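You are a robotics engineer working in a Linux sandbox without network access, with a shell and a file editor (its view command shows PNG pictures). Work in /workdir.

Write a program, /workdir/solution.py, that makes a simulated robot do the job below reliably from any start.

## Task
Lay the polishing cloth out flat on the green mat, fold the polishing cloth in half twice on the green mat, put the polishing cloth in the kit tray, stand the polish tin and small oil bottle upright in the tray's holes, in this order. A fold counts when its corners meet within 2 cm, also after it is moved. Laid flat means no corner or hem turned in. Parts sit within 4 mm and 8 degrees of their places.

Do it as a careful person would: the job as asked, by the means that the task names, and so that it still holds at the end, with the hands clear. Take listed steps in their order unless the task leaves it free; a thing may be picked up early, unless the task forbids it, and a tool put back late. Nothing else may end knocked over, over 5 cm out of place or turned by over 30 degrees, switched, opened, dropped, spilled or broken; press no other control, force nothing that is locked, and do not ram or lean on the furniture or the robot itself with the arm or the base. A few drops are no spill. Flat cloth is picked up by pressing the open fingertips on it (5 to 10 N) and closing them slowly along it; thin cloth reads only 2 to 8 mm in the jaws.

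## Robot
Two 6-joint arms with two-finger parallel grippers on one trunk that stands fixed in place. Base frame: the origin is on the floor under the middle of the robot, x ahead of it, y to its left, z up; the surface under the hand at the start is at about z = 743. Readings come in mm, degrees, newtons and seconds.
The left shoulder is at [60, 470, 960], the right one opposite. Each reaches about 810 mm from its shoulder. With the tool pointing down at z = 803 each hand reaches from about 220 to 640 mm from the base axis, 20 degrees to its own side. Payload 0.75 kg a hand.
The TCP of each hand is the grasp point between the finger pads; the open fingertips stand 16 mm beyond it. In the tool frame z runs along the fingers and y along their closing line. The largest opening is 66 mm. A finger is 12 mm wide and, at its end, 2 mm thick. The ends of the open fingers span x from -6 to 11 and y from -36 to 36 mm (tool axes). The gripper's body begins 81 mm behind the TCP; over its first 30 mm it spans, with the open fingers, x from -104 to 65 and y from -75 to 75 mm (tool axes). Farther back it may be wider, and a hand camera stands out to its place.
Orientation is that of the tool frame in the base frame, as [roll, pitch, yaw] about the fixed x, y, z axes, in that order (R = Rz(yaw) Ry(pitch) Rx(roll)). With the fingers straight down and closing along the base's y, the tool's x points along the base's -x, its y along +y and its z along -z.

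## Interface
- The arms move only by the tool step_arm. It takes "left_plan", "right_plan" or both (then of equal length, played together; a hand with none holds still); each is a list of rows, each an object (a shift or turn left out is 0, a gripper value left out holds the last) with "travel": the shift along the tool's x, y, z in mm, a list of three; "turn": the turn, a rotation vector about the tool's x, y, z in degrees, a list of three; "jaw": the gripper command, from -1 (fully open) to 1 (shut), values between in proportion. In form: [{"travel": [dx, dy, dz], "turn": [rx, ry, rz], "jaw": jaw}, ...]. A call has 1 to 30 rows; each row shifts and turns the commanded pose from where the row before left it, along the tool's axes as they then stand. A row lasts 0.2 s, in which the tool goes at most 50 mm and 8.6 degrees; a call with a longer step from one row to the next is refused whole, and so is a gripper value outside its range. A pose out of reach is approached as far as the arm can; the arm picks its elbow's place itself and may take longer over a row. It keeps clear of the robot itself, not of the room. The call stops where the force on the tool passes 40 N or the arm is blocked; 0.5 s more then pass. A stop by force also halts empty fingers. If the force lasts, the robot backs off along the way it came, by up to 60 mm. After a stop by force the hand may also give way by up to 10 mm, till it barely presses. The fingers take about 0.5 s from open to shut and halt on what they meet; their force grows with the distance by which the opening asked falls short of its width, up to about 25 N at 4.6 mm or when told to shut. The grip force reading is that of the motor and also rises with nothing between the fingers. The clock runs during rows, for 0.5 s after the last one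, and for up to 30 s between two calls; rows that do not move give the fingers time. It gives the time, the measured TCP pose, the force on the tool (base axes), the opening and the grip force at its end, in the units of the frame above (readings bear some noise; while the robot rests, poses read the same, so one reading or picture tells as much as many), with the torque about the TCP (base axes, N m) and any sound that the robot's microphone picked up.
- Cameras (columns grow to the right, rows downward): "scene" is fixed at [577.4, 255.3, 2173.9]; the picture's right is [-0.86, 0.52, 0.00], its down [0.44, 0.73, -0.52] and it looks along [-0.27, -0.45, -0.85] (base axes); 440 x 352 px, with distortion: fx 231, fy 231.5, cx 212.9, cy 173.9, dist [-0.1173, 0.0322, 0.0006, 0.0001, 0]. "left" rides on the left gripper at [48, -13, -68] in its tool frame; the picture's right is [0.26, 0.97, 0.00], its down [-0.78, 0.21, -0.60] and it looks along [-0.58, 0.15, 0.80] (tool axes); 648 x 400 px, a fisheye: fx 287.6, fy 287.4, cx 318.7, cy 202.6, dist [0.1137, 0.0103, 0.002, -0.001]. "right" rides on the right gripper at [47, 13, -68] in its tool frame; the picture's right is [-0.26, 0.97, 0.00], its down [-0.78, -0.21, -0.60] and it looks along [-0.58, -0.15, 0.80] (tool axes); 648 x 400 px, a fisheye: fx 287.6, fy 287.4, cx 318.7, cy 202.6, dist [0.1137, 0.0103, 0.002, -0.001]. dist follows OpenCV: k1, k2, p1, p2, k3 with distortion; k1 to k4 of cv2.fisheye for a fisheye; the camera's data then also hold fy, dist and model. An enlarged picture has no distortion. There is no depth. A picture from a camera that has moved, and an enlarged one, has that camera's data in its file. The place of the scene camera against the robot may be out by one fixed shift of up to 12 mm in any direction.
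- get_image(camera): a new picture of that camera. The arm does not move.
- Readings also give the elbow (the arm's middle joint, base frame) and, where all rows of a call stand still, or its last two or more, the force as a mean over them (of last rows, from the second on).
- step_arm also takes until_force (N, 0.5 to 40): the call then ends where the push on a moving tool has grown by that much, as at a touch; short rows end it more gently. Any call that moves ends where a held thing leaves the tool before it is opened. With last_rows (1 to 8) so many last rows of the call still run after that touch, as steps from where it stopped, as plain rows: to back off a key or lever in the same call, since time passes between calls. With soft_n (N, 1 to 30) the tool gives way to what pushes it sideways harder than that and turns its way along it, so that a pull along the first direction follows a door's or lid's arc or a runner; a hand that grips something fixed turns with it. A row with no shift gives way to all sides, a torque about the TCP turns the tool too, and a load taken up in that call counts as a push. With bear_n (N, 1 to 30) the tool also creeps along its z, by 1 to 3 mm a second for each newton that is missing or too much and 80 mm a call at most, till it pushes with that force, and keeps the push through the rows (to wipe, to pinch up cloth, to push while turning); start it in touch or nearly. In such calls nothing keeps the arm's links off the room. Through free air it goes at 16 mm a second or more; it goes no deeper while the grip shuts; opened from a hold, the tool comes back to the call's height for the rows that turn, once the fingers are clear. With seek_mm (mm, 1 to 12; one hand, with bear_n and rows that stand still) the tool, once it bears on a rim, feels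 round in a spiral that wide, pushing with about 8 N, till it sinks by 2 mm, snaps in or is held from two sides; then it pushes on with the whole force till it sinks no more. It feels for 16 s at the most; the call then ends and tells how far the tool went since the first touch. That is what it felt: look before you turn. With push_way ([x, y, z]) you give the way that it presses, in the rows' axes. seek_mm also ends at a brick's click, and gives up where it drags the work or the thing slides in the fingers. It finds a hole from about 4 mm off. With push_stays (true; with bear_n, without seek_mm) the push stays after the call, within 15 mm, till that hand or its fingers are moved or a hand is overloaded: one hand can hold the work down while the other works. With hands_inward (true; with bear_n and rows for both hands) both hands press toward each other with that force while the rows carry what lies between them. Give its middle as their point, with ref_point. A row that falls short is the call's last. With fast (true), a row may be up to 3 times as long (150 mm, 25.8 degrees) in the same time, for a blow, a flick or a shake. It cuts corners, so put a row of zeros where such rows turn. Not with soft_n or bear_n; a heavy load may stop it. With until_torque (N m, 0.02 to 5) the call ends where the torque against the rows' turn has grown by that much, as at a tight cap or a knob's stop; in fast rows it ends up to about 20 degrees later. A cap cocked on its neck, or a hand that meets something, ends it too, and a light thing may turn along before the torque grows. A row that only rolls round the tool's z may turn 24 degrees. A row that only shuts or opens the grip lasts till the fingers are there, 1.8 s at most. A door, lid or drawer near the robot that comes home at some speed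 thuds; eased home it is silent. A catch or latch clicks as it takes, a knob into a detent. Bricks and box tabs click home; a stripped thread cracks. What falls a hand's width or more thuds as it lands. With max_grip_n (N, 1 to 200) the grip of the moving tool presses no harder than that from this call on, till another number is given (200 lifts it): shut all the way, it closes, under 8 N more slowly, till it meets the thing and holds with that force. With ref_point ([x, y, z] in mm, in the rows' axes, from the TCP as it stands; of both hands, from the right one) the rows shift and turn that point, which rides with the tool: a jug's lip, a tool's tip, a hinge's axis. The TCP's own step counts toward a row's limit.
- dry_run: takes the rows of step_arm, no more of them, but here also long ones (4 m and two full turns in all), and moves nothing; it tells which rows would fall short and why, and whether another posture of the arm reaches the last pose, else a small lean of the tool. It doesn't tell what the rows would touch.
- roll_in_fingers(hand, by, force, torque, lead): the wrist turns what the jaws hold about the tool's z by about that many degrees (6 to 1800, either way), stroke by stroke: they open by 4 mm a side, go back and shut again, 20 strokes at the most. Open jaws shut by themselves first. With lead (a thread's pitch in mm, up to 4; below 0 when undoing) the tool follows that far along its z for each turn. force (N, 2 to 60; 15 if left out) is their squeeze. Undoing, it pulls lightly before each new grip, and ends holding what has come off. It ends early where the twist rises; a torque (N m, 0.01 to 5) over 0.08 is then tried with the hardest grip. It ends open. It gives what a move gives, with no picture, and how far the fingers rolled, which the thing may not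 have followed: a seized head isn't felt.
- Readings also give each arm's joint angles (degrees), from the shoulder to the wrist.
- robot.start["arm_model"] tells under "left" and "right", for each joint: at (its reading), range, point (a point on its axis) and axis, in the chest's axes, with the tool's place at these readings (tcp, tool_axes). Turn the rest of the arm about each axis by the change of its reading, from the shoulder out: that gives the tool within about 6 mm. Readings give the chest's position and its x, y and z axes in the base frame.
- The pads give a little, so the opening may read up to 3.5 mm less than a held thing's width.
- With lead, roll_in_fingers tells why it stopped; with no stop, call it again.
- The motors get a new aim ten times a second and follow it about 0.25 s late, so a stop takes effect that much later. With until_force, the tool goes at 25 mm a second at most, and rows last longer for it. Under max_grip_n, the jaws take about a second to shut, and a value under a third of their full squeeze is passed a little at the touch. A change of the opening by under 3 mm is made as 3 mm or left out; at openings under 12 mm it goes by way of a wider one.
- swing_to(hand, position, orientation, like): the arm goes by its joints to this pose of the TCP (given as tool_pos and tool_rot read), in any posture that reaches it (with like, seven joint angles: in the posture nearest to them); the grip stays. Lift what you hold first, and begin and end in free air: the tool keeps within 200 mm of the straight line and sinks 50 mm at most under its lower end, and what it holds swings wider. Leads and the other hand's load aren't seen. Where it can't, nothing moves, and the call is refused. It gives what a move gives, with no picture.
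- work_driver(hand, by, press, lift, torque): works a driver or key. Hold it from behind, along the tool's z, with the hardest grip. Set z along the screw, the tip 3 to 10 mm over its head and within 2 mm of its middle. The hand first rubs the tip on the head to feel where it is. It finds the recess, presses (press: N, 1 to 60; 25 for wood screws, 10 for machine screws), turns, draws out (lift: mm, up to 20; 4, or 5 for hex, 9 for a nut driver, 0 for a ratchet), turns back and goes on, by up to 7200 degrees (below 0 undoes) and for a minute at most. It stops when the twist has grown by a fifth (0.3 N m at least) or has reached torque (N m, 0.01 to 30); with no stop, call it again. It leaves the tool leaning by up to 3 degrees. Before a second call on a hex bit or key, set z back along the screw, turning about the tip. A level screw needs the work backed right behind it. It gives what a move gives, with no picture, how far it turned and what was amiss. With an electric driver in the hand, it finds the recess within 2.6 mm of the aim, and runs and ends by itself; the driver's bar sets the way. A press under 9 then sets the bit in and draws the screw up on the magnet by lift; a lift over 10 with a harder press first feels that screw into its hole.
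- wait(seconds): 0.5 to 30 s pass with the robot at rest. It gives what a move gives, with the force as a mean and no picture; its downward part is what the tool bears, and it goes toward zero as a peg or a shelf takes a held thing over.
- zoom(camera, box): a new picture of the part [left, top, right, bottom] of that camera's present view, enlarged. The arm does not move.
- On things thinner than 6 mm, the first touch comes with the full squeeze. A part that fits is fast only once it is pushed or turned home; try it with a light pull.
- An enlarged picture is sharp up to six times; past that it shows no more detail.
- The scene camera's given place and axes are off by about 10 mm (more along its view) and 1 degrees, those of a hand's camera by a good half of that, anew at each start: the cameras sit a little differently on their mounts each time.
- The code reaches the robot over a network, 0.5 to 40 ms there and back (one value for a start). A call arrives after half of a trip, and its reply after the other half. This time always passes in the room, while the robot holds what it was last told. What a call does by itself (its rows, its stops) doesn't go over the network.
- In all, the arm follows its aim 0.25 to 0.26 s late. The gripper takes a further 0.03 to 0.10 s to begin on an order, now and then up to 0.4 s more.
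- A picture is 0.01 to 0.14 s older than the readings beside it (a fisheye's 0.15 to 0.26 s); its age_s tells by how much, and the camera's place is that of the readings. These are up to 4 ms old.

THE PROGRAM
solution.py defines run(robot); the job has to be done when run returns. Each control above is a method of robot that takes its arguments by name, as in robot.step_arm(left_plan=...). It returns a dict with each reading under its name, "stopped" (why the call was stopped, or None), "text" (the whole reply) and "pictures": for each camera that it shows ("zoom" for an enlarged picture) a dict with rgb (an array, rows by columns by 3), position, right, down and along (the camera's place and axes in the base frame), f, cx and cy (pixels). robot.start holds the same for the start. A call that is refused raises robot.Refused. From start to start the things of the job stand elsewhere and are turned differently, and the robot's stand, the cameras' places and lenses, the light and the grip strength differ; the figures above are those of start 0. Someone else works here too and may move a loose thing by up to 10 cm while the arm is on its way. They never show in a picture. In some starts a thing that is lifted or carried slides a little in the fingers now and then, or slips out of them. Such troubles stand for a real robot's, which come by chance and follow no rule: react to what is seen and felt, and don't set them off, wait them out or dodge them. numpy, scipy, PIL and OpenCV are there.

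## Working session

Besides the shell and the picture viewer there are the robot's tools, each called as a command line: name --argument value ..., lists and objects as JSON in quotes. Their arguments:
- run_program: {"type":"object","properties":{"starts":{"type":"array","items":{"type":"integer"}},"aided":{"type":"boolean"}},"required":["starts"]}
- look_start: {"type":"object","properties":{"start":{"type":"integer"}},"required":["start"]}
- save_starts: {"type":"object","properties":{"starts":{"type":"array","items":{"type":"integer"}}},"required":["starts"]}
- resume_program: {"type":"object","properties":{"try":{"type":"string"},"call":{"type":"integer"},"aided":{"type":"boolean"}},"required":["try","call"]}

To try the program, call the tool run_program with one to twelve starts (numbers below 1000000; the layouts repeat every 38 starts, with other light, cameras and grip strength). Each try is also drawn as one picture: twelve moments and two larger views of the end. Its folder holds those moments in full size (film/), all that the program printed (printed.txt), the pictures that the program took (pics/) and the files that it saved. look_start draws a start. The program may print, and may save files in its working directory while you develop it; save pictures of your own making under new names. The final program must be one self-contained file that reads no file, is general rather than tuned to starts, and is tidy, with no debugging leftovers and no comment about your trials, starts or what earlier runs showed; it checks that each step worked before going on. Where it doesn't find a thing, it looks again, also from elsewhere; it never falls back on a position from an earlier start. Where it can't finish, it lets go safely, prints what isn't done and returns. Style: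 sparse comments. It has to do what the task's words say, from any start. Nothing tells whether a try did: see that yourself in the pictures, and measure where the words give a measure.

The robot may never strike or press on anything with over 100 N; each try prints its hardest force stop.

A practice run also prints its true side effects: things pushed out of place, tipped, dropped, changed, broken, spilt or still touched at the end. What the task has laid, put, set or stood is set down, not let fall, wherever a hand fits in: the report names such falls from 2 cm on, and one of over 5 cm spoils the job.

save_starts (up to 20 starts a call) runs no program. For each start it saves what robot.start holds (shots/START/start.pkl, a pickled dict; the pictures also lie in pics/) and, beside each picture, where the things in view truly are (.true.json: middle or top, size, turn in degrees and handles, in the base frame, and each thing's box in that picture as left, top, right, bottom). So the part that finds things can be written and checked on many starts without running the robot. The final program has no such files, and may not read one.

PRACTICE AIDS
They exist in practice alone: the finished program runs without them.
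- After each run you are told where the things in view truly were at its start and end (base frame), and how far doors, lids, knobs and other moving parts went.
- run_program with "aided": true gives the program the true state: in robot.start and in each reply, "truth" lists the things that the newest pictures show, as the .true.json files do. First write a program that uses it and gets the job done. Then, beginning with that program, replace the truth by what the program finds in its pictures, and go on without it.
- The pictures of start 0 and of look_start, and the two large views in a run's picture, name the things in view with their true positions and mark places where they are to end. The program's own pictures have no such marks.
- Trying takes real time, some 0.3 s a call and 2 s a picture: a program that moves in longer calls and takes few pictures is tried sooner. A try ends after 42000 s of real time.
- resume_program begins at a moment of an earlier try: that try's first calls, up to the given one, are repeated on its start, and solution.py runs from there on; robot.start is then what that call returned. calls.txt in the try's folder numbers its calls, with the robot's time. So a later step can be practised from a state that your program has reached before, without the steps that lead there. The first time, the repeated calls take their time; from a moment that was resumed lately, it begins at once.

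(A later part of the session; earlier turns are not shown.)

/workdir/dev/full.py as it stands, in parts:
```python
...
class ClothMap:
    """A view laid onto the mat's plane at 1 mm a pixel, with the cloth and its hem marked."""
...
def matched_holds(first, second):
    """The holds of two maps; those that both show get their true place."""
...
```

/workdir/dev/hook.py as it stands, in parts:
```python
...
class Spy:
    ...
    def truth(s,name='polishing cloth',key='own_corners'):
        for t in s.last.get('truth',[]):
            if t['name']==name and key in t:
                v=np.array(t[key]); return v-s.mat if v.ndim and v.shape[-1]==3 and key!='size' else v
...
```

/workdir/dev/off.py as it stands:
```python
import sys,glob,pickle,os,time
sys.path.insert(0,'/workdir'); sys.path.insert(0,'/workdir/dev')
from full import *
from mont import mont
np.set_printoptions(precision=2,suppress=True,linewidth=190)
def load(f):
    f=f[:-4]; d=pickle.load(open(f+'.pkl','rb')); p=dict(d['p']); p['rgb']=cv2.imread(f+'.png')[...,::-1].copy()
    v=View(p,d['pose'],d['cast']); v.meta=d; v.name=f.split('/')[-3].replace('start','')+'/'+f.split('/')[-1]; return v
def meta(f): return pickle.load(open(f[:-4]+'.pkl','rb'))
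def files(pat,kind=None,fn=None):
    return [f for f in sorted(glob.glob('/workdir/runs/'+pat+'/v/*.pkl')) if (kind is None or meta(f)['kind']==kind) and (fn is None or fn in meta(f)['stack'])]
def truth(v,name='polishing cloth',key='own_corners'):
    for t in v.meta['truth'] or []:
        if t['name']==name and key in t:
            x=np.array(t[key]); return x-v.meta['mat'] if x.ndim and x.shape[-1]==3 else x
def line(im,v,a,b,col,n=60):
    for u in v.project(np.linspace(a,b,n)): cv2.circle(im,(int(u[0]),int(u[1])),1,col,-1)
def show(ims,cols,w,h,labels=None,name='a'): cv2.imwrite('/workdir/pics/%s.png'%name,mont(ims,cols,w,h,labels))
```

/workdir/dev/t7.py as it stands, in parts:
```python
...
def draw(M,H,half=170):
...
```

run_program --starts '[0,1,2,3,4,5,7,9,18,25,26,11]' --aided true

```text
start 0: the program ran to its end; ended at 163 s after 94 calls; force stops 0; side effects: care cloth is still touched; picture: runs/008_start0/film.png
truly, at the start (base frame, mm): polishing cloth middle [527.0, -31.0, 758.0], its own corners [[487.0, 74.0, 751.0], [524.0, -35.0, 744.0], [611.0, -105.0, 747.0], [472.0, 26.0, 749.0]], 24% lying open; green mat top [493.0, -19.0, 743.0], turned -90.0 degrees; kit tray top [414.0, -404.0, 745.0], turned -90.0 degrees; polish tin middle [313.0, 280.0, 754.0], turned -92.0 degrees; small oil bottle middle [448.0, 271.0, 777.0], turned 172.0 degrees; kit tray middle [453.0, -404.0, 755.0], turned -90.0 degrees
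truly, at the end (base frame, mm): polishing cloth middle [357.0, -102.0, 768.0], its own corners [[308.0, 107.0, 745.0], [410.0, -16.0, 763.0], [314.0, -284.0, 838.0], [318.0, -111.0, 747.0]], 32% lying open; green mat top [493.0, -19.0, 743.0], turned -90.0 degrees; kit tray top [414.0, -404.0, 745.0], turned -90.0 degrees; polish tin middle [313.0, 280.0, 754.0], turned -92.0 degrees; small oil bottle middle [448.0, 271.0, 777.0], turned 172.0 degrees; kit tray middle [453.0, -404.0, 755.0], turned -90.0 degrees; four-slot shelf middle [483.0, 680.0, 746.0], turned -90.0 degrees

start 1: the program ran to its end; ended at 163 s after 94 calls; force stops 0; side effects: care cloth is still touched; picture: runs/008_start1/film.png
truly, at the start (base frame, mm): polishing cloth middle [370.0, 15.0, 760.0], its own corners [[332.0, 120.0, 744.0], [368.0, 17.0, 744.0], [432.0, -127.0, 744.0], [307.0, 67.0, 744.0]], 27% lying open; green mat top [393.0, 81.0, 743.0], turned -90.0 degrees; kit tray top [314.0, -304.0, 745.0], turned -90.0 degrees; polish tin middle [351.0, 391.0, 754.0], turned -119.0 degrees; small oil bottle middle [595.0, 386.0, 777.0], turned -56.0 degrees; four-slot shelf middle [383.0, 780.0, 746.0], turned -90.0 degrees; three-slot shelf middle [473.0, 780.0, 746.0], turned -90.0 degrees; kit tray middle [353.0, -304.0, 755.0], turned -90.0 degrees; sample fob middle [554.0, 766.0, 760.0], turned -90.0 degrees; sample fob middle [554.0, 719.0, 760.0], turned -90.0 degrees; yellow sample disc middle [602.0, 731.0, 773.0], turned -90.0 degrees; red sample disc middle [602.0, 789.0, 773.0], turned -90.0 degrees; sample holder middle [578.0, 790.0, 748.0], turned -90.0 degrees
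truly, at the end (base frame, mm): polishing cloth middle [410.0, 103.0, 759.0], its own corners [[351.0, 73.0, 749.0], [451.0, -51.0, 745.0], [288.0, 61.0, 744.0], [494.0, 277.0, 813.0]], 35% lying open; green mat top [393.0, 81.0, 743.0], turned -90.0 degrees; kit tray top [314.0, -304.0, 745.0], turned -90.0 degrees; polish tin middle [351.0, 391.0, 754.0], turned -119.0 degrees; small oil bottle middle [595.0, 386.0, 777.0], turned -56.0 degrees; kit tray middle [353.0, -304.0, 755.0], turned -90.0 degrees; teal dowel middle [340.0, -649.0, 783.0], turned -90.0 degrees; teal dowel middle [378.0, -649.0, 783.0], turned -90.0 degrees; teal dowel middle [302.0, -649.0, 783.0], turned -90.0 degrees; teal dowel middle [416.0, -649.0, 783.0], turned -90.0 degrees; teal dowel middle [454.0, -649.0, 783.0], turned -90.0 degrees; dowel holder middle [378.0, -649.0, 751.0], turned -90.0 degrees

start 2: the program ran to its end; ended at 162 s after 95 calls; force stops 0; side effects: none; picture: runs/008_start2/film.png
truly, at the start (base frame, mm): polishing cloth middle [461.0, 38.0, 761.0], its own corners [[397.0, 115.0, 745.0], [430.0, 17.0, 744.0], [559.0, -60.0, 744.0], [391.0, 71.0, 749.0]], 19% lying open; green mat top [443.0, 31.0, 743.0], turned -90.0 degrees; kit tray top [364.0, -354.0, 745.0], turned -90.0 degrees; polish tin middle [328.0, 341.0, 754.0], turned 94.0 degrees; small oil bottle middle [399.0, 339.0, 777.0], turned 99.0 degrees; kit tray middle [403.0, -354.0, 755.0], turned -90.0 degrees
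truly, at the end (base frame, mm): polishing cloth middle [457.0, 35.0, 758.0], its own corners [[397.0, 102.0, 744.0], [427.0, 8.0, 744.0], [559.0, -60.0, 744.0], [369.0, 57.0, 744.0]], 20% lying open; green mat top [443.0, 31.0, 743.0], turned -90.0 degrees; kit tray top [364.0, -354.0, 745.0], turned -90.0 degrees; polish tin middle [328.0, 341.0, 754.0], turned 94.0 degrees; small oil bottle middle [399.0, 339.0, 777.0], turned 99.0 degrees; kit tray middle [403.0, -354.0, 755.0], turned -90.0 degrees; teal dowel middle [352.0, -699.0, 783.0], turned -90.0 degrees; teal dowel middle [390.0, -699.0, 783.0], turned -90.0 degrees; teal dowel middle [428.0, -699.0, 783.0], turned -90.0 degrees; teal dowel middle [466.0, -699.0, 783.0], turned -90.0 degrees; dowel holder middle [428.0, -699.0, 751.0], turned -90.0 degrees; teal dowel middle [504.0, -699.0, 783.0], turned -90.0 degrees

start 3: the program ran to its end; ended at 161 s after 94 calls; force stops 0; side effects: care cloth is still touched; picture: runs/008_start3/film.png
truly, at the start (base frame, mm): polishing cloth middle [380.0, 110.0, 761.0], its own corners [[317.0, 189.0, 744.0], [388.0, 115.0, 744.0], [488.0, 10.0, 744.0], [319.0, 130.0, 748.0]], 21% lying open; green mat top [443.0, 131.0, 743.0], turned -90.0 degrees; kit tray top [364.0, -254.0, 745.0], turned -90.0 degrees; polish tin middle [497.0, 422.0, 754.0], turned 90.0 degrees; small oil bottle middle [262.0, 423.0, 777.0], turned -114.0 degrees; kit tray middle [403.0, -254.0, 755.0], turned -90.0 degrees
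truly, at the end (base frame, mm): polishing cloth middle [423.0, 174.0, 760.0], its own corners [[323.0, 111.0, 758.0], [404.0, 15.0, 745.0], [303.0, 196.0, 761.0], [516.0, 281.0, 808.0]], 39% lying open; green mat top [443.0, 131.0, 743.0], turned -90.0 degrees; kit tray top [364.0, -254.0, 745.0], turned -90.0 degrees; polish tin middle [497.0, 422.0, 754.0], turned 90.0 degrees; small oil bottle middle [262.0, 423.0, 777.0], turned -114.0 degrees; kit tray middle [403.0, -254.0, 755.0], turned -90.0 degrees; teal dowel middle [352.0, -599.0, 783.0], turned -90.0 degrees; teal dowel middle [390.0, -599.0, 783.0], turned -90.0 degrees; teal dowel middle [428.0, -599.0, 783.0], turned -90.0 degrees; teal dowel middle [466.0, -599.0, 783.0], turned -90.0 degrees; dowel holder middle [428.0, -599.0, 751.0], turned -90.0 degrees; teal dowel middle [504.0, -599.0, 783.0], turned -90.0 degrees

start 4: the program ran to its end; ended at 156 s after 94 calls; force stops 0; side effects: care cloth is still touched; picture: runs/008_start4/film.png
truly, at the start (base frame, mm): polishing cloth middle [576.0, -12.0, 758.0], its own corners [[541.0, 92.0, 748.0], [565.0, -12.0, 744.0], [678.0, -125.0, 745.0], [504.0, 33.0, 744.0]], 26% lying open; green mat top [493.0, -19.0, 743.0], turned -90.0 degrees; kit tray top [414.0, -404.0, 745.0], turned -90.0 degrees; polish tin middle [419.0, 273.0, 754.0], turned 114.0 degrees; small oil bottle middle [293.0, 301.0, 777.0], turned 128.0 degrees; kit tray middle [453.0, -404.0, 755.0], turned -90.0 degrees
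truly, at the end (base frame, mm): polishing cloth middle [450.0, 22.0, 762.0], its own corners [[401.0, -39.0, 751.0], [408.0, -177.0, 755.0], [448.0, 4.0, 753.0], [561.0, 164.0, 827.0]], 40% lying open; green mat top [493.0, -19.0, 743.0], turned -90.0 degrees; kit tray top [414.0, -404.0, 745.0], turned -90.0 degrees; polish tin middle [419.0, 273.0, 754.0], turned 114.0 degrees; small oil bottle middle [293.0, 301.0, 777.0], turned 128.0 degrees; kit tray middle [453.0, -404.0, 755.0], turned -90.0 degrees; teal dowel middle [402.0, -749.0, 783.0], turned -90.0 degrees; teal dowel middle [440.0, -749.0, 783.0], turned -90.0 degrees

start 5: the program ran to its end; ended at 166 s after 94 calls; force stops 0; side effects: care cloth is still touched; picture: runs/008_start5/film.png
truly, at the start (base frame, mm): polishing cloth middle [582.0, -43.0, 759.0], its own corners [[525.0, 72.0, 744.0], [584.0, -44.0, 744.0], [669.0, -143.0, 744.0], [479.0, -66.0, 744.0]], 30% lying open; green mat top [493.0, -19.0, 743.0], turned -90.0 degrees; kit tray top [414.0, -404.0, 745.0], turned -90.0 degrees; polish tin middle [427.0, 292.0, 754.0], turned 145.0 degrees; small oil bottle middle [528.0, 276.0, 777.0], turned 164.0 degrees; kit tray middle [453.0, -404.0, 755.0], turned -90.0 degrees
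truly, at the end (base frame, mm): polishing cloth middle [248.0, -292.0, 660.0], its own corners [[254.0, -311.0, 582.0], [209.0, -333.0, 449.0], [228.0, -101.0, 636.0], [335.0, -275.0, 845.0]], 17% lying open; green mat top [493.0, -19.0, 743.0], turned -90.0 degrees; kit tray top [414.0, -404.0, 745.0], turned -90.0 degrees; polish tin middle [427.0, 292.0, 754.0], turned 145.0 degrees; small oil bottle middle [528.0, 276.0, 777.0], turned 164.0 degrees; kit tray middle [453.0, -404.0, 755.0], turned -90.0 degrees; four-slot shelf middle [483.0, 680.0, 746.0], turned -90.0 degrees

start 7: the program ran to its end; ended at 171 s after 94 calls; force stops 0; side effects: care cloth is still touched; picture: runs/008_start7/film.png
truly, at the start (base frame, mm): polishing cloth middle [419.0, -140.0, 759.0], its own corners [[383.0, -40.0, 744.0], [418.0, -135.0, 744.0], [520.0, -235.0, 744.0], [349.0, -121.0, 744.0]], 27% lying open; green mat top [393.0, -69.0, 743.0], turned -90.0 degrees; kit tray top [314.0, -454.0, 745.0], turned -90.0 degrees; polish tin middle [251.0, 242.0, 754.0], turned 137.0 degrees; small oil bottle middle [504.0, 246.0, 777.0], turned 69.0 degrees; kit tray middle [353.0, -454.0, 755.0], turned -90.0 degrees
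truly, at the end (base frame, mm): polishing cloth middle [310.0, -158.0, 761.0], its own corners [[305.0, 30.0, 744.0], [305.0, -69.0, 756.0], [293.0, -333.0, 849.0], [245.0, -88.0, 757.0]], 32% lying open; green mat top [393.0, -69.0, 743.0], turned -90.0 degrees; kit tray top [314.0, -454.0, 745.0], turned -90.0 degrees; polish tin middle [251.0, 242.0, 754.0], turned 137.0 degrees; small oil bottle middle [504.0, 246.0, 777.0], turned 69.0 degrees; kit tray middle [353.0, -454.0, 755.0], turned -90.0 degrees; four-slot shelf middle [383.0, 630.0, 746.0], turned -90.0 degrees; sample fob middle [554.0, 569.0, 760.0], turned -90.0 degrees; three-slot shelf middle [473.0, 630.0, 746.0], turned -90.0 degrees; yellow sample disc middle [602.0, 581.0, 773.0], turned -90.0 degrees; sample fob middle [554.0, 616.0, 760.0], turned -90.0 degrees; red sample disc middle [602.0, 639.0, 773.0], turned -90.0 degrees; sample holder middle [578.0, 640.0, 748.0], turned -90.0 degrees

start 9: the program ran to its end; ended at 160 s after 94 calls; force stops 0; side effects: none; picture: runs/008_start9/film.png
truly, at the start (base frame, mm): polishing cloth middle [453.0, 56.0, 759.0], its own corners [[372.0, 121.0, 744.0], [456.0, 43.0, 744.0], [599.0, 23.0, 753.0], [383.0, 73.0, 768.0]], 25% lying open; green mat top [443.0, 31.0, 743.0], turned -90.0 degrees; kit tray top [364.0, -354.0, 745.0], turned -90.0 degrees; polish tin middle [422.0, 354.0, 754.0], turned -35.0 degrees; small oil bottle middle [260.0, 338.0, 777.0], turned 52.0 degrees; kit tray middle [403.0, -354.0, 755.0], turned -90.0 degrees
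truly, at the end (base frame, mm): polishing cloth middle [451.0, 53.0, 757.0], its own corners [[368.0, 120.0, 744.0], [456.0, 43.0, 744.0], [597.0, 24.0, 755.0], [377.0, 64.0, 761.0]], 25% lying open; green mat top [443.0, 31.0, 743.0], turned -90.0 degrees; kit tray top [364.0, -354.0, 745.0], turned -90.0 degrees; polish tin middle [422.0, 354.0, 754.0], turned -35.0 degrees; small oil bottle middle [260.0, 338.0, 777.0], turned 52.0 degrees; kit tray middle [403.0, -354.0, 755.0], turned -90.0 degrees; teal dowel middle [352.0, -699.0, 783.0], turned -90.0 degrees; teal dowel middle [390.0, -699.0, 783.0], turned -90.0 degrees; teal dowel middle [428.0, -699.0, 783.0], turned -90.0 degrees; teal dowel middle [466.0, -699.0, 783.0], turned -90.0 degrees; dowel holder middle [428.0, -699.0, 751.0], turned -90.0 degrees; teal dowel middle [504.0, -699.0, 783.0], turned -90.0 degrees

start 18: the program ran to its end; ended at 158 s after 94 calls; force stops 0; side effects: none; picture: runs/008_start18/film.png
truly, at the start (base frame, mm): polishing cloth middle [522.0, -119.0, 756.0], its own corners [[451.0, -15.0, 744.0], [534.0, -125.0, 744.0], [637.0, -224.0, 744.0], [450.0, -128.0, 744.0]], 28% lying open; green mat top [543.0, -69.0, 743.0], turned -90.0 degrees; kit tray top [464.0, -454.0, 745.0], turned -90.0 degrees; polish tin middle [521.0, 280.0, 754.0], turned -161.0 degrees; small oil bottle middle [559.0, 208.0, 777.0], turned 171.0 degrees; four-slot shelf middle [533.0, 630.0, 746.0], turned -90.0 degrees; three-slot shelf middle [623.0, 630.0, 746.0], turned -90.0 degrees; kit tray middle [503.0, -454.0, 755.0], turned -90.0 degrees; sample fob middle [704.0, 616.0, 760.0], turned -90.0 degrees; sample fob middle [704.0, 569.0, 760.0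], turned -90.0 degrees; sample holder middle [728.0, 640.0, 748.0], turned -90.0 degrees; red sample disc middle [752.0, 639.0, 773.0], turned -90.0 degrees; yellow sample disc middle [752.0, 581.0, 773.0], turned -90.0 degrees
truly, at the end (base frame, mm): polishing cloth middle [517.0, -112.0, 755.0], its own corners [[441.0, -12.0, 744.0], [532.0, -121.0, 744.0], [639.0, -223.0, 744.0], [435.0, -120.0, 744.0]], 30% lying open; green mat top [543.0, -69.0, 743.0], turned -90.0 degrees; kit tray top [464.0, -454.0, 745.0], turned -90.0 degrees; polish tin middle [521.0, 280.0, 754.0], turned -161.0 degrees; small oil bottle middle [559.0, 208.0, 777.0], turned 171.0 degrees; kit tray middle [503.0, -454.0, 755.0], turned -90.0 degrees; four-slot shelf middle [533.0, 630.0, 746.0], turned -90.0 degrees

start 25: the program ran to its end; ended at 164 s after 94 calls; force stops 0; side effects: care cloth is still touched; picture: runs/008_start25/film.png
truly, at the start (base frame, mm): polishing cloth middle [459.0, 85.0, 756.0], its own corners [[372.0, 138.0, 744.0], [453.0, 63.0, 744.0], [587.0, 59.0, 749.0], [372.0, 69.0, 744.0]], 25% lying open; green mat top [493.0, 81.0, 743.0], turned -90.0 degrees; kit tray top [414.0, -304.0, 745.0], turned -90.0 degrees; polish tin middle [329.0, 388.0, 754.0], turned 165.0 degrees; small oil bottle middle [512.0, 371.0, 777.0], turned 117.0 degrees
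truly, at the end (base frame, mm): polishing cloth middle [252.0, 301.0, 681.0], its own corners [[253.0, 171.0, 605.0], [226.0, 396.0, 487.0], [253.0, 174.0, 656.0], [322.0, 273.0, 877.0]], 15% lying open; green mat top [493.0, 81.0, 743.0], turned -90.0 degrees; kit tray top [414.0, -304.0, 745.0], turned -90.0 degrees; polish tin middle [329.0, 388.0, 754.0], turned 165.0 degrees; small oil bottle middle [512.0, 371.0, 777.0], turned 117.0 degrees; kit tray middle [453.0, -304.0, 755.0], turned -90.0 degrees; teal dowel middle [402.0, -649.0, 783.0], turned -90.0 degrees; teal dowel middle [440.0, -649.0, 783.0], turned -90.0 degrees; teal dowel middle [478.0, -649.0, 783.0], turned -90.0 degrees; teal dowel middle [516.0, -649.0, 783.0], turned -90.0 degrees; dowel holder middle [478.0, -649.0, 751.0], turned -90.0 degrees; teal dowel middle [554.0, -649.0, 783.0], turned -90.0 degrees

start 26: the program ran to its end; ended at 168 s after 94 calls; force stops 0; side effects: care cloth is still touched; picture: runs/008_start26/film.png
truly, at the start (base frame, mm): polishing cloth middle [347.0, 136.0, 759.0], its own corners [[265.0, 191.0, 744.0], [342.0, 139.0, 744.0], [487.0, 90.0, 744.0], [275.0, 114.0, 744.0]], 27% lying open; green mat top [393.0, 131.0, 743.0], turned -90.0 degrees; kit tray top [314.0, -254.0, 745.0], turned -90.0 degrees; polish tin middle [280.0, 436.0, 754.0], turned 155.0 degrees; small oil bottle middle [506.0, 416.0, 777.0], turned 86.0 degrees; kit tray middle [353.0, -254.0, 755.0], turned -90.0 degrees
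truly, at the end (base frame, mm): polishing cloth middle [399.0, 140.0, 752.0], its own corners [[367.0, -34.0, 744.0], [303.0, 114.0, 759.0], [492.0, 325.0, 829.0], [424.0, 112.0, 744.0]], 50% lying open; green mat top [393.0, 131.0, 743.0], turned -90.0 degrees; kit tray top [314.0, -254.0, 745.0], turned -90.0 degrees; polish tin middle [280.0, 436.0, 754.0], turned 155.0 degrees; small oil bottle middle [506.0, 416.0, 777.0], turned 86.0 degrees; kit tray middle [353.0, -254.0, 755.0], turned -90.0 degrees; teal dowel middle [340.0, -599.0, 783.0], turned -90.0 degrees; teal dowel middle [378.0, -599.0, 783.0], turned -90.0 degrees; teal dowel middle [302.0, -599.0, 783.0], turned -90.0 degrees; teal dowel middle [416.0, -599.0, 783.0], turned -90.0 degrees; teal dowel middle [454.0, -599.0, 783.0], turned -90.0 degrees; dowel holder middle [378.0, -599.0, 751.0], turned -90.0 degrees

start 11: the program ran to its end; ended at 159 s after 94 calls; force stops 0; side effects: none; picture: runs/008_start11/film.png
truly, at the start (base frame, mm): polishing cloth middle [401.0, -46.0, 757.0], its own corners [[327.0, 48.0, 744.0], [412.0, -49.0, 744.0], [512.0, -138.0, 744.0], [331.0, -57.0, 744.0]], 27% lying open; green mat top [393.0, 31.0, 743.0], turned -90.0 degrees; kit tray top [314.0, -354.0, 745.0], turned -90.0 degrees; polish tin middle [355.0, 324.0, 754.0], turned 81.0 degrees; small oil bottle middle [434.0, 327.0, 777.0], turned 94.0 degrees; kit tray middle [353.0, -354.0, 755.0], turned -90.0 degrees
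truly, at the end (base frame, mm): polishing cloth middle [398.0, -48.0, 756.0], its own corners [[315.0, 40.0, 744.0], [412.0, -49.0, 744.0], [512.0, -138.0, 744.0], [326.0, -56.0, 744.0]], 27% lying open; green mat top [393.0, 31.0, 743.0], turned -90.0 degrees; kit tray top [314.0, -354.0, 745.0], turned -90.0 degrees; polish tin middle [355.0, 324.0, 754.0], turned 81.0 degrees; small oil bottle middle [434.0, 327.0, 777.0], turned 94.0 degrees; kit tray middle [353.0, -354.0, 755.0], turned -90.0 degrees; teal dowel middle [340.0, -699.0, 783.0], turned -90.0 degrees; teal dowel middle [378.0, -699.0, 783.0], turned -90.0 degrees; teal dowel middle [302.0, -699.0, 783.0], turned -90.0 degrees; teal dowel middle [416.0, -699.0, 783.0], turned -90.0 degrees; teal dowel middle [454.0, -699.0, 783.0], turned -90.0 degrees; dowel holder middle [378.0, -699.0, 751.0], turned -90.0 degrees
```

```bash
cd /workdir; for s in 0 1 2 3 4 5 7 9 11 18 25 26; do echo == $s; grep -v -e CHECK -e stand runs/008_start$s/log.txt | sed -e 's/np.float[0-9]*//g' -e 's/\([0-9]\.[0-9][0-9]\)[0-9]*/\1/g' -e 's/array//g' | cut -c1-200 | head -5; done; tail -1 runs/008_start0/log.txt
```

```text
== 0
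[34 t38 r36] right 1.17 {'point': ([117.8, -85.2,   4. ]), 'inward': ([-0.6, -0.8]), 'tip': np.True_, 'hem': (0.99), 'corner': (0.94), 'plain': (1.0), 'sure': True}
[40 t51 r63] pinch True 2.0
[44 t62 r99] snap trail0 [[-190, 94, 10], [-160, -23, 21], [-171, -246, 97], [-202, -55, 5]] 0.3 gaps [66.0, 2.0]
[57 t88 r192] snap trail70 [[-166, 113, 3], [-44, -75, 1], [-183, -257, 97], [-249, -82, 0]] 0.42 gaps [66.0, 2.0]
[71 t117 r278] snap trail-70 [[-186, 127, 3], [-160, -124, 1], [-160, -253, 98], [-291, -86, -100]] 0.31 gaps [66.0, 2.0]
== 1
[34 t39 r35] left 1.19 {'point': ([-85.1, -14.4,   2. ]), 'inward': ([ 0.4, -0.9]), 'tip': np.True_, 'hem': (0.99), 'corner': (0.91), 'plain': (0.99), 'sure': True}
[40 t51 r56] pinch True 1.3
[44 t62 r96] snap trail0 [[24, -58, 3], [-33, -159, 4], [-69, -55, 6], [98, 205, 70]] 0.4 gaps [1.1, 65.9]
[57 t88 r181] snap trail70 [[5, -54, 4], [26, -200, 3], [-70, -42, 5], [96, 198, 69]] 0.43 gaps [1.0, 65.9]
[71 t117 r259] snap trail-70 [[-11, -16, 1], [-84, -159, 1], [2, 43, 1], [103, 205, 70]] 0.37 gaps [1.0, 65.9]
== 2
[34 t37 r34] left 0.84 {'point': ([-51.2,  40.5,   7. ]), 'inward': ([ 0.7, -0.7]), 'tip': np.True_, 'hem': (0.94), 'corner': (0.69), 'plain': (0.75), 'sure': True}
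[40 t53 r93] STOP stopped in row 3 (left hand): the held thing left the tool; the commanded pose is now the measured one
[40 t53 r93] pinch False 0.0
[41 t54 r95] STOP stopped in row 1 (left hand): the held thing left the tool; the commanded pose is now the measured one
[45 t64 r101] snap trail0 [[-46, 71, 1], [-16, -23, 1], [116, -91, 1], [-74, 26, 1]] 0.2 gaps [0.0, 65.9]
== 3
[34 t36 r36] left 0.44 {'point': ([-125.6,  -46.8,    2. ]), 'inward': ([0.9, 0.4]), 'tip': np.True_, 'hem': (0.49), 'corner': (0.25), 'plain': (0.27), 'sure': True}
[40 t47 r61] pinch True 1.8
[44 t59 r99] snap trail0 [[-78, -19, 1], [-133, -73, 1], [-32, 2, 13], [32, 218, 78]] 0.41 gaps [1.8, 66.0]
[57 t85 r185] snap trail70 [[-124, -32, 1], [-46, -101, 4], [-14, -3, 20], [25, 171, 74]] 0.37 gaps [1.5, 66.0]
[71 t115 r274] snap trail-70 [[-9, -48, 2], [-133, -108, 1], [-44, 23, 1], [54, 225, 64]] 0.38 gaps [1.5, 66.0]
== 4
[34 t38 r36] left 1.13 {'point': ([11.5, 52. ,  3. ]), 'inward': ([ 0.5, -0.8]), 'tip': np.True_, 'hem': (0.99), 'corner': (0.88), 'plain': (1.0), 'sure': True}
[40 t49 r54] pinch True 1.8
[44 t60 r91] snap trail0 [[-64, -15, 3], [-63, -167, 1], [-77, 34, 2], [61, 203, 81]] 0.45 gaps [1.6, 66.0]
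[57 t86 r165] snap trail70 [[-44, -19, 2], [-56, -145, 2], [-118, -16, 2], [58, 187, 84]] 0.36 gaps [1.6, 66.0]
[71 t113 r245] snap trail-70 [[-66, 60, 12], [-110, -171, 1], [-33, -2, 1], [74, 199, 85]] 0.49 gaps [1.6, 66.0]
== 5
[34 t38 r36] right 1.06 {'point': ([-13.8, -45.8,   2. ]), 'inward': ([ 1. , -0.3]), 'tip': np.True_, 'hem': (1.0), 'corner': (0.78), 'plain': (1.0), 'sure': True}
[40 t54 r70] pinch True 2.2
[44 t66 r106] snap trail0 [[-188, -22, 6], [-188, 57, 3], [-215, -52, 8], [-176, -268, 103]] 0.37 gaps [65.9, 2.2]
[57 t92 r184] snap trail70 [[-154, -62, 7], [-135, 135, 1], [-122, -110, 1], [-163, -269, 103]] 0.49 gaps [65.9, 2.2]
[71 t121 r276] snap trail-70 [[-271, -153, -92], [-251, -357, -275], [-257, -274, -165], [-179, -257, 103]] 0.14 gaps [65.9, 2.1]
== 7
[34 t38 r37] right 1.25 {'point': ([ 125.5, -163.8,    4. ]), 'inward': ([-1. ,  0.1]), 'tip': np.True_, 'hem': (0.99), 'corner': (0.99), 'plain': (1.0), 'sure': True}
[40 t55 r77] pinch True 1.9
[44 t67 r115] snap trail0 [[-119, 78, 1], [-50, -45, 1], [-81, -253, 106], [-27, -83, 2]] 0.26 gaps [66.1, 1.9]
[57 t94 r190] snap trail70 [[-86, 73, 1], [-26, -22, 27], [-95, -251, 105], [29, -63, 1]] 0.33 gaps [66.1, 1.9]
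[71 t124 r283] snap trail-70 [[-135, 142, 1], [-76, -55, 1], [-79, -263, 105], [-139, -132, 2]] 0.45 gaps [66.1, 1.9]
== 9
[34 t38 r35] left 0.89 {'point': ([-69.9,  91.6,   3. ]), 'inward': ([0.7, 0.7]), 'tip': np.True_, 'hem': (0.77), 'corner': (0.71), 'plain': (0.73), 'sure': True}
[39 t48 r55] STOP stopped in row 5 (left hand): the held thing left the tool; the commanded pose is now the measured one
[40 t49 r60] pinch True 5.5
[44 t60 r66] snap trail0 [[-75, 89, 1], [13, 12, 1], [154, -7, 12], [-66, 33, 18]] 0.25 gaps [5.5, 66.0]
[57 t87 r84] snap trail70 [[-75, 89, 1], [13, 12, 1], [154, -7, 12], [-66, 33, 18]] 0.25 gaps [5.5, 66.0]
== 11
[34 t37 r35] left 1.10 {'point': ([-64.3,  17.5,   3. ]), 'inward': ([0.9, 0.4]), 'tip': np.True_, 'hem': (0.94), 'corner': (0.92), 'plain': (0.79), 'sure': True}
[40 t49 r62] pinch False 0.0
[44 t61 r69] snap trail0 [[-78, 9, 1], [19, -80, 1], [119, -169, 1], [-67, -87, 1]] 0.27 gaps [0.0, 66.0]
[57 t86 r85] snap trail70 [[-78, 9, 1], [19, -80, 1], [119, -169, 1], [-67, -87, 1]] 0.27 gaps [0.0, 66.0]
[71 t114 r103] snap trail-70 [[-78, 9, 1], [19, -80, 1], [119, -169, 1], [-67, -87, 1]] 0.27 gaps [0.0, 66.0]
== 18
[34 t38 r34] right 0.95 {'point': ([-90.5,  55.3,   3. ]), 'inward': ([1. , 0.3]), 'tip': np.True_, 'hem': (0.93), 'corner': (0.91), 'plain': (0.50), 'sure': True}
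[40 t49 r60] pinch False 0.0
[44 t60 r67] snap trail0 [[-102, 57, 1], [-11, -52, 1], [96, -154, 1], [-108, -51, 1]] 0.3 gaps [66.0, 0.0]
[51 t71 r74] look left learnt [ 0.  -0.2 -3. ]
[57 t86 r84] snap trail70 [[-102, 57, 1], [-11, -52, 1], [96, -154, 1], [-108, -51, 1]] 0.3 gaps [66.0, 0.0]
== 25
[34 t36 r35] left 1.19 {'point': ([-119.3,  -12.4,    2. ]), 'inward': ([ 1. , -0.2]), 'tip': np.True_, 'hem': (1.0), 'corner': (0.91), 'plain': (1.0), 'sure': True}
[40 t53 r73] pinch True 1.9
[44 t64 r108] snap trail0 [[-172, -30, 6], [-89, -138, 2], [-200, 68, 1], [-172, 197, 133]] 0.42 gaps [1.9, 65.9]
[57 t90 r184] snap trail70 [[-167, 2, 2], [-232, -48, 1], [-108, -15, 1], [-173, 193, 134]] 0.34 gaps [1.9, 65.9]
[71 t119 r272] snap trail-70 [[-227, -19, 3], [-241, -149, 0], [-156, 37, 1], [-168, 197, 134]] 0.42 gaps [1.9, 65.9]
== 26
[34 t37 r37] left 1.24 {'point': ([ 92.5, -40.8,   2. ]), 'inward': ([-0.8, -0.6]), 'tip': np.True_, 'hem': (0.99), 'corner': (0.96), 'plain': (0.99), 'sure': True}
[40 t56 r85] pinch True 1.8
[44 t67 r121] snap trail0 [[-77, -162, 6], [27, -34, 1], [101, 191, 83], [-57, -36, 28]] 0.42 gaps [1.8, 66.0]
[57 t93 r197] snap trail70 [[-83, -189, 6], [-102, 5, 8], [100, 193, 85], [29, 34, 1]] 0.4 gaps [1.6, 66.0]
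[71 t122 r281] snap trail-70 [[-66, -155, 7], [103, -9, 1], [97, 191, 83], [-60, -27, 8]] 0.4 gaps [1.6, 66.0]
[93 t160 r403] CHECKPOINT trailed
```

```bash
cd /workdir/dev && cat > t9.py <<'E'
from t7 import *
ims=[];L=[]
for d in sorted(glob.glob('/workdir/runs/%s_*'%sys.argv[1]),key=lambda d:int(d.split('start')[1])):
    V=[load(f) for f in files(d.split('/')[-1],'zoom')[:2]]; c=truth(V[0],key='centre'); M=[ClothMap(v,c) for v in V]; H=matched_holds(*M)
    ims.append(draw(M[0],H)); L.append(d.split('start')[1])
show(ims,4,440,440,L)
E
python3 t9.py 008
```

```text
(no output)
```

View /workdir/pics/a.png

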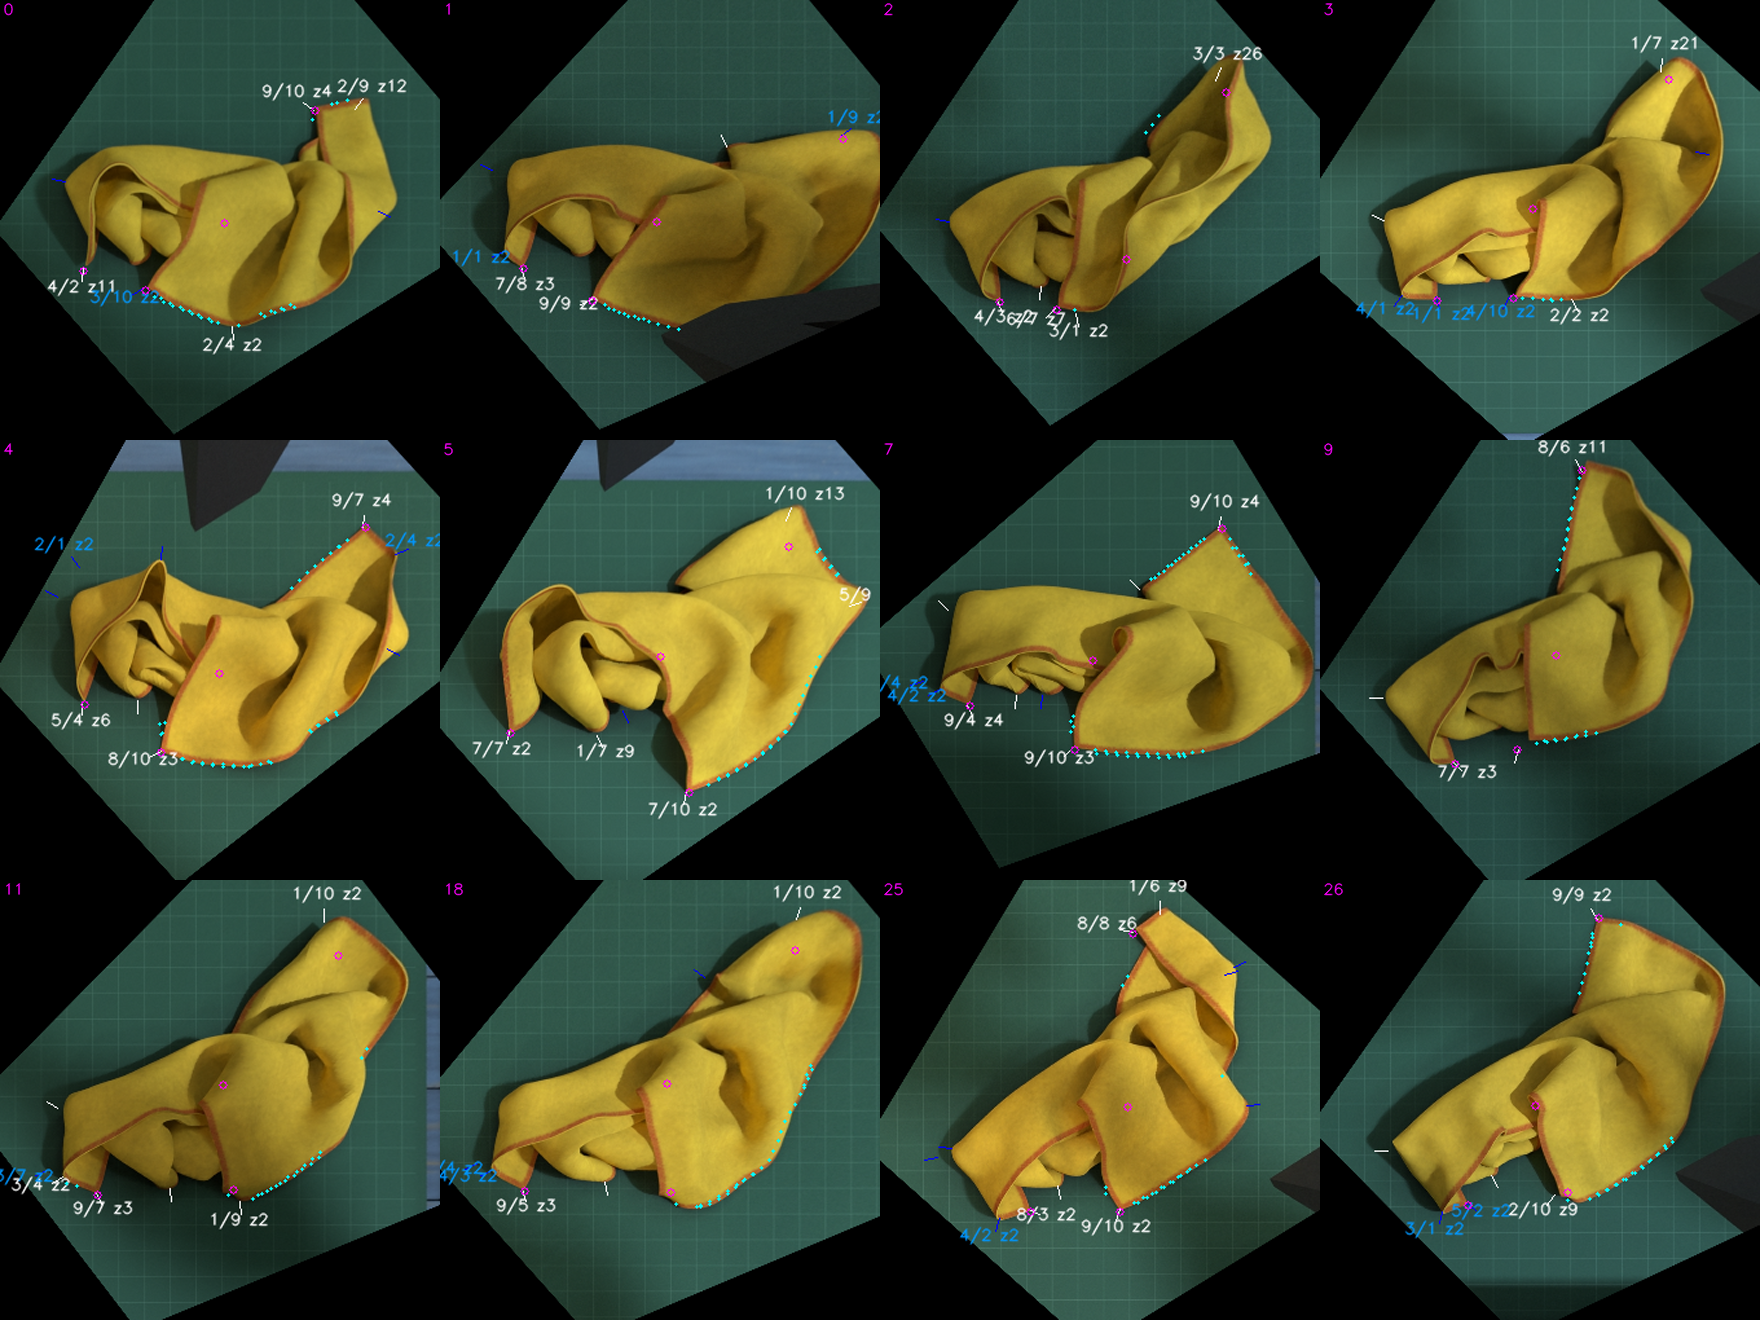

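```bash
cd /workdir/dev && cat > t10.py <<'E'
from t7 import *
ims=[];L=[]
for s in (0,1,3,4,5,7,25,26):
    F=files('008_start%d'%s,'zoom')[2:]
    for i in range(0,len(F)-1,2):
        V=[load(f) for f in F[i:i+2]]; c=truth(V[0],key='centre')
        if c is None or c[2]<-20: continue
        M=[ClothMap(v,c) for v in V]; H=matched_holds(*M)
        ims.append(draw(M[0],H,210)); L.append('%d/%d'%(s,i//2))
show(ims,6,330,330,L)
E
python3 t10.py
```

```text
(no output)
```

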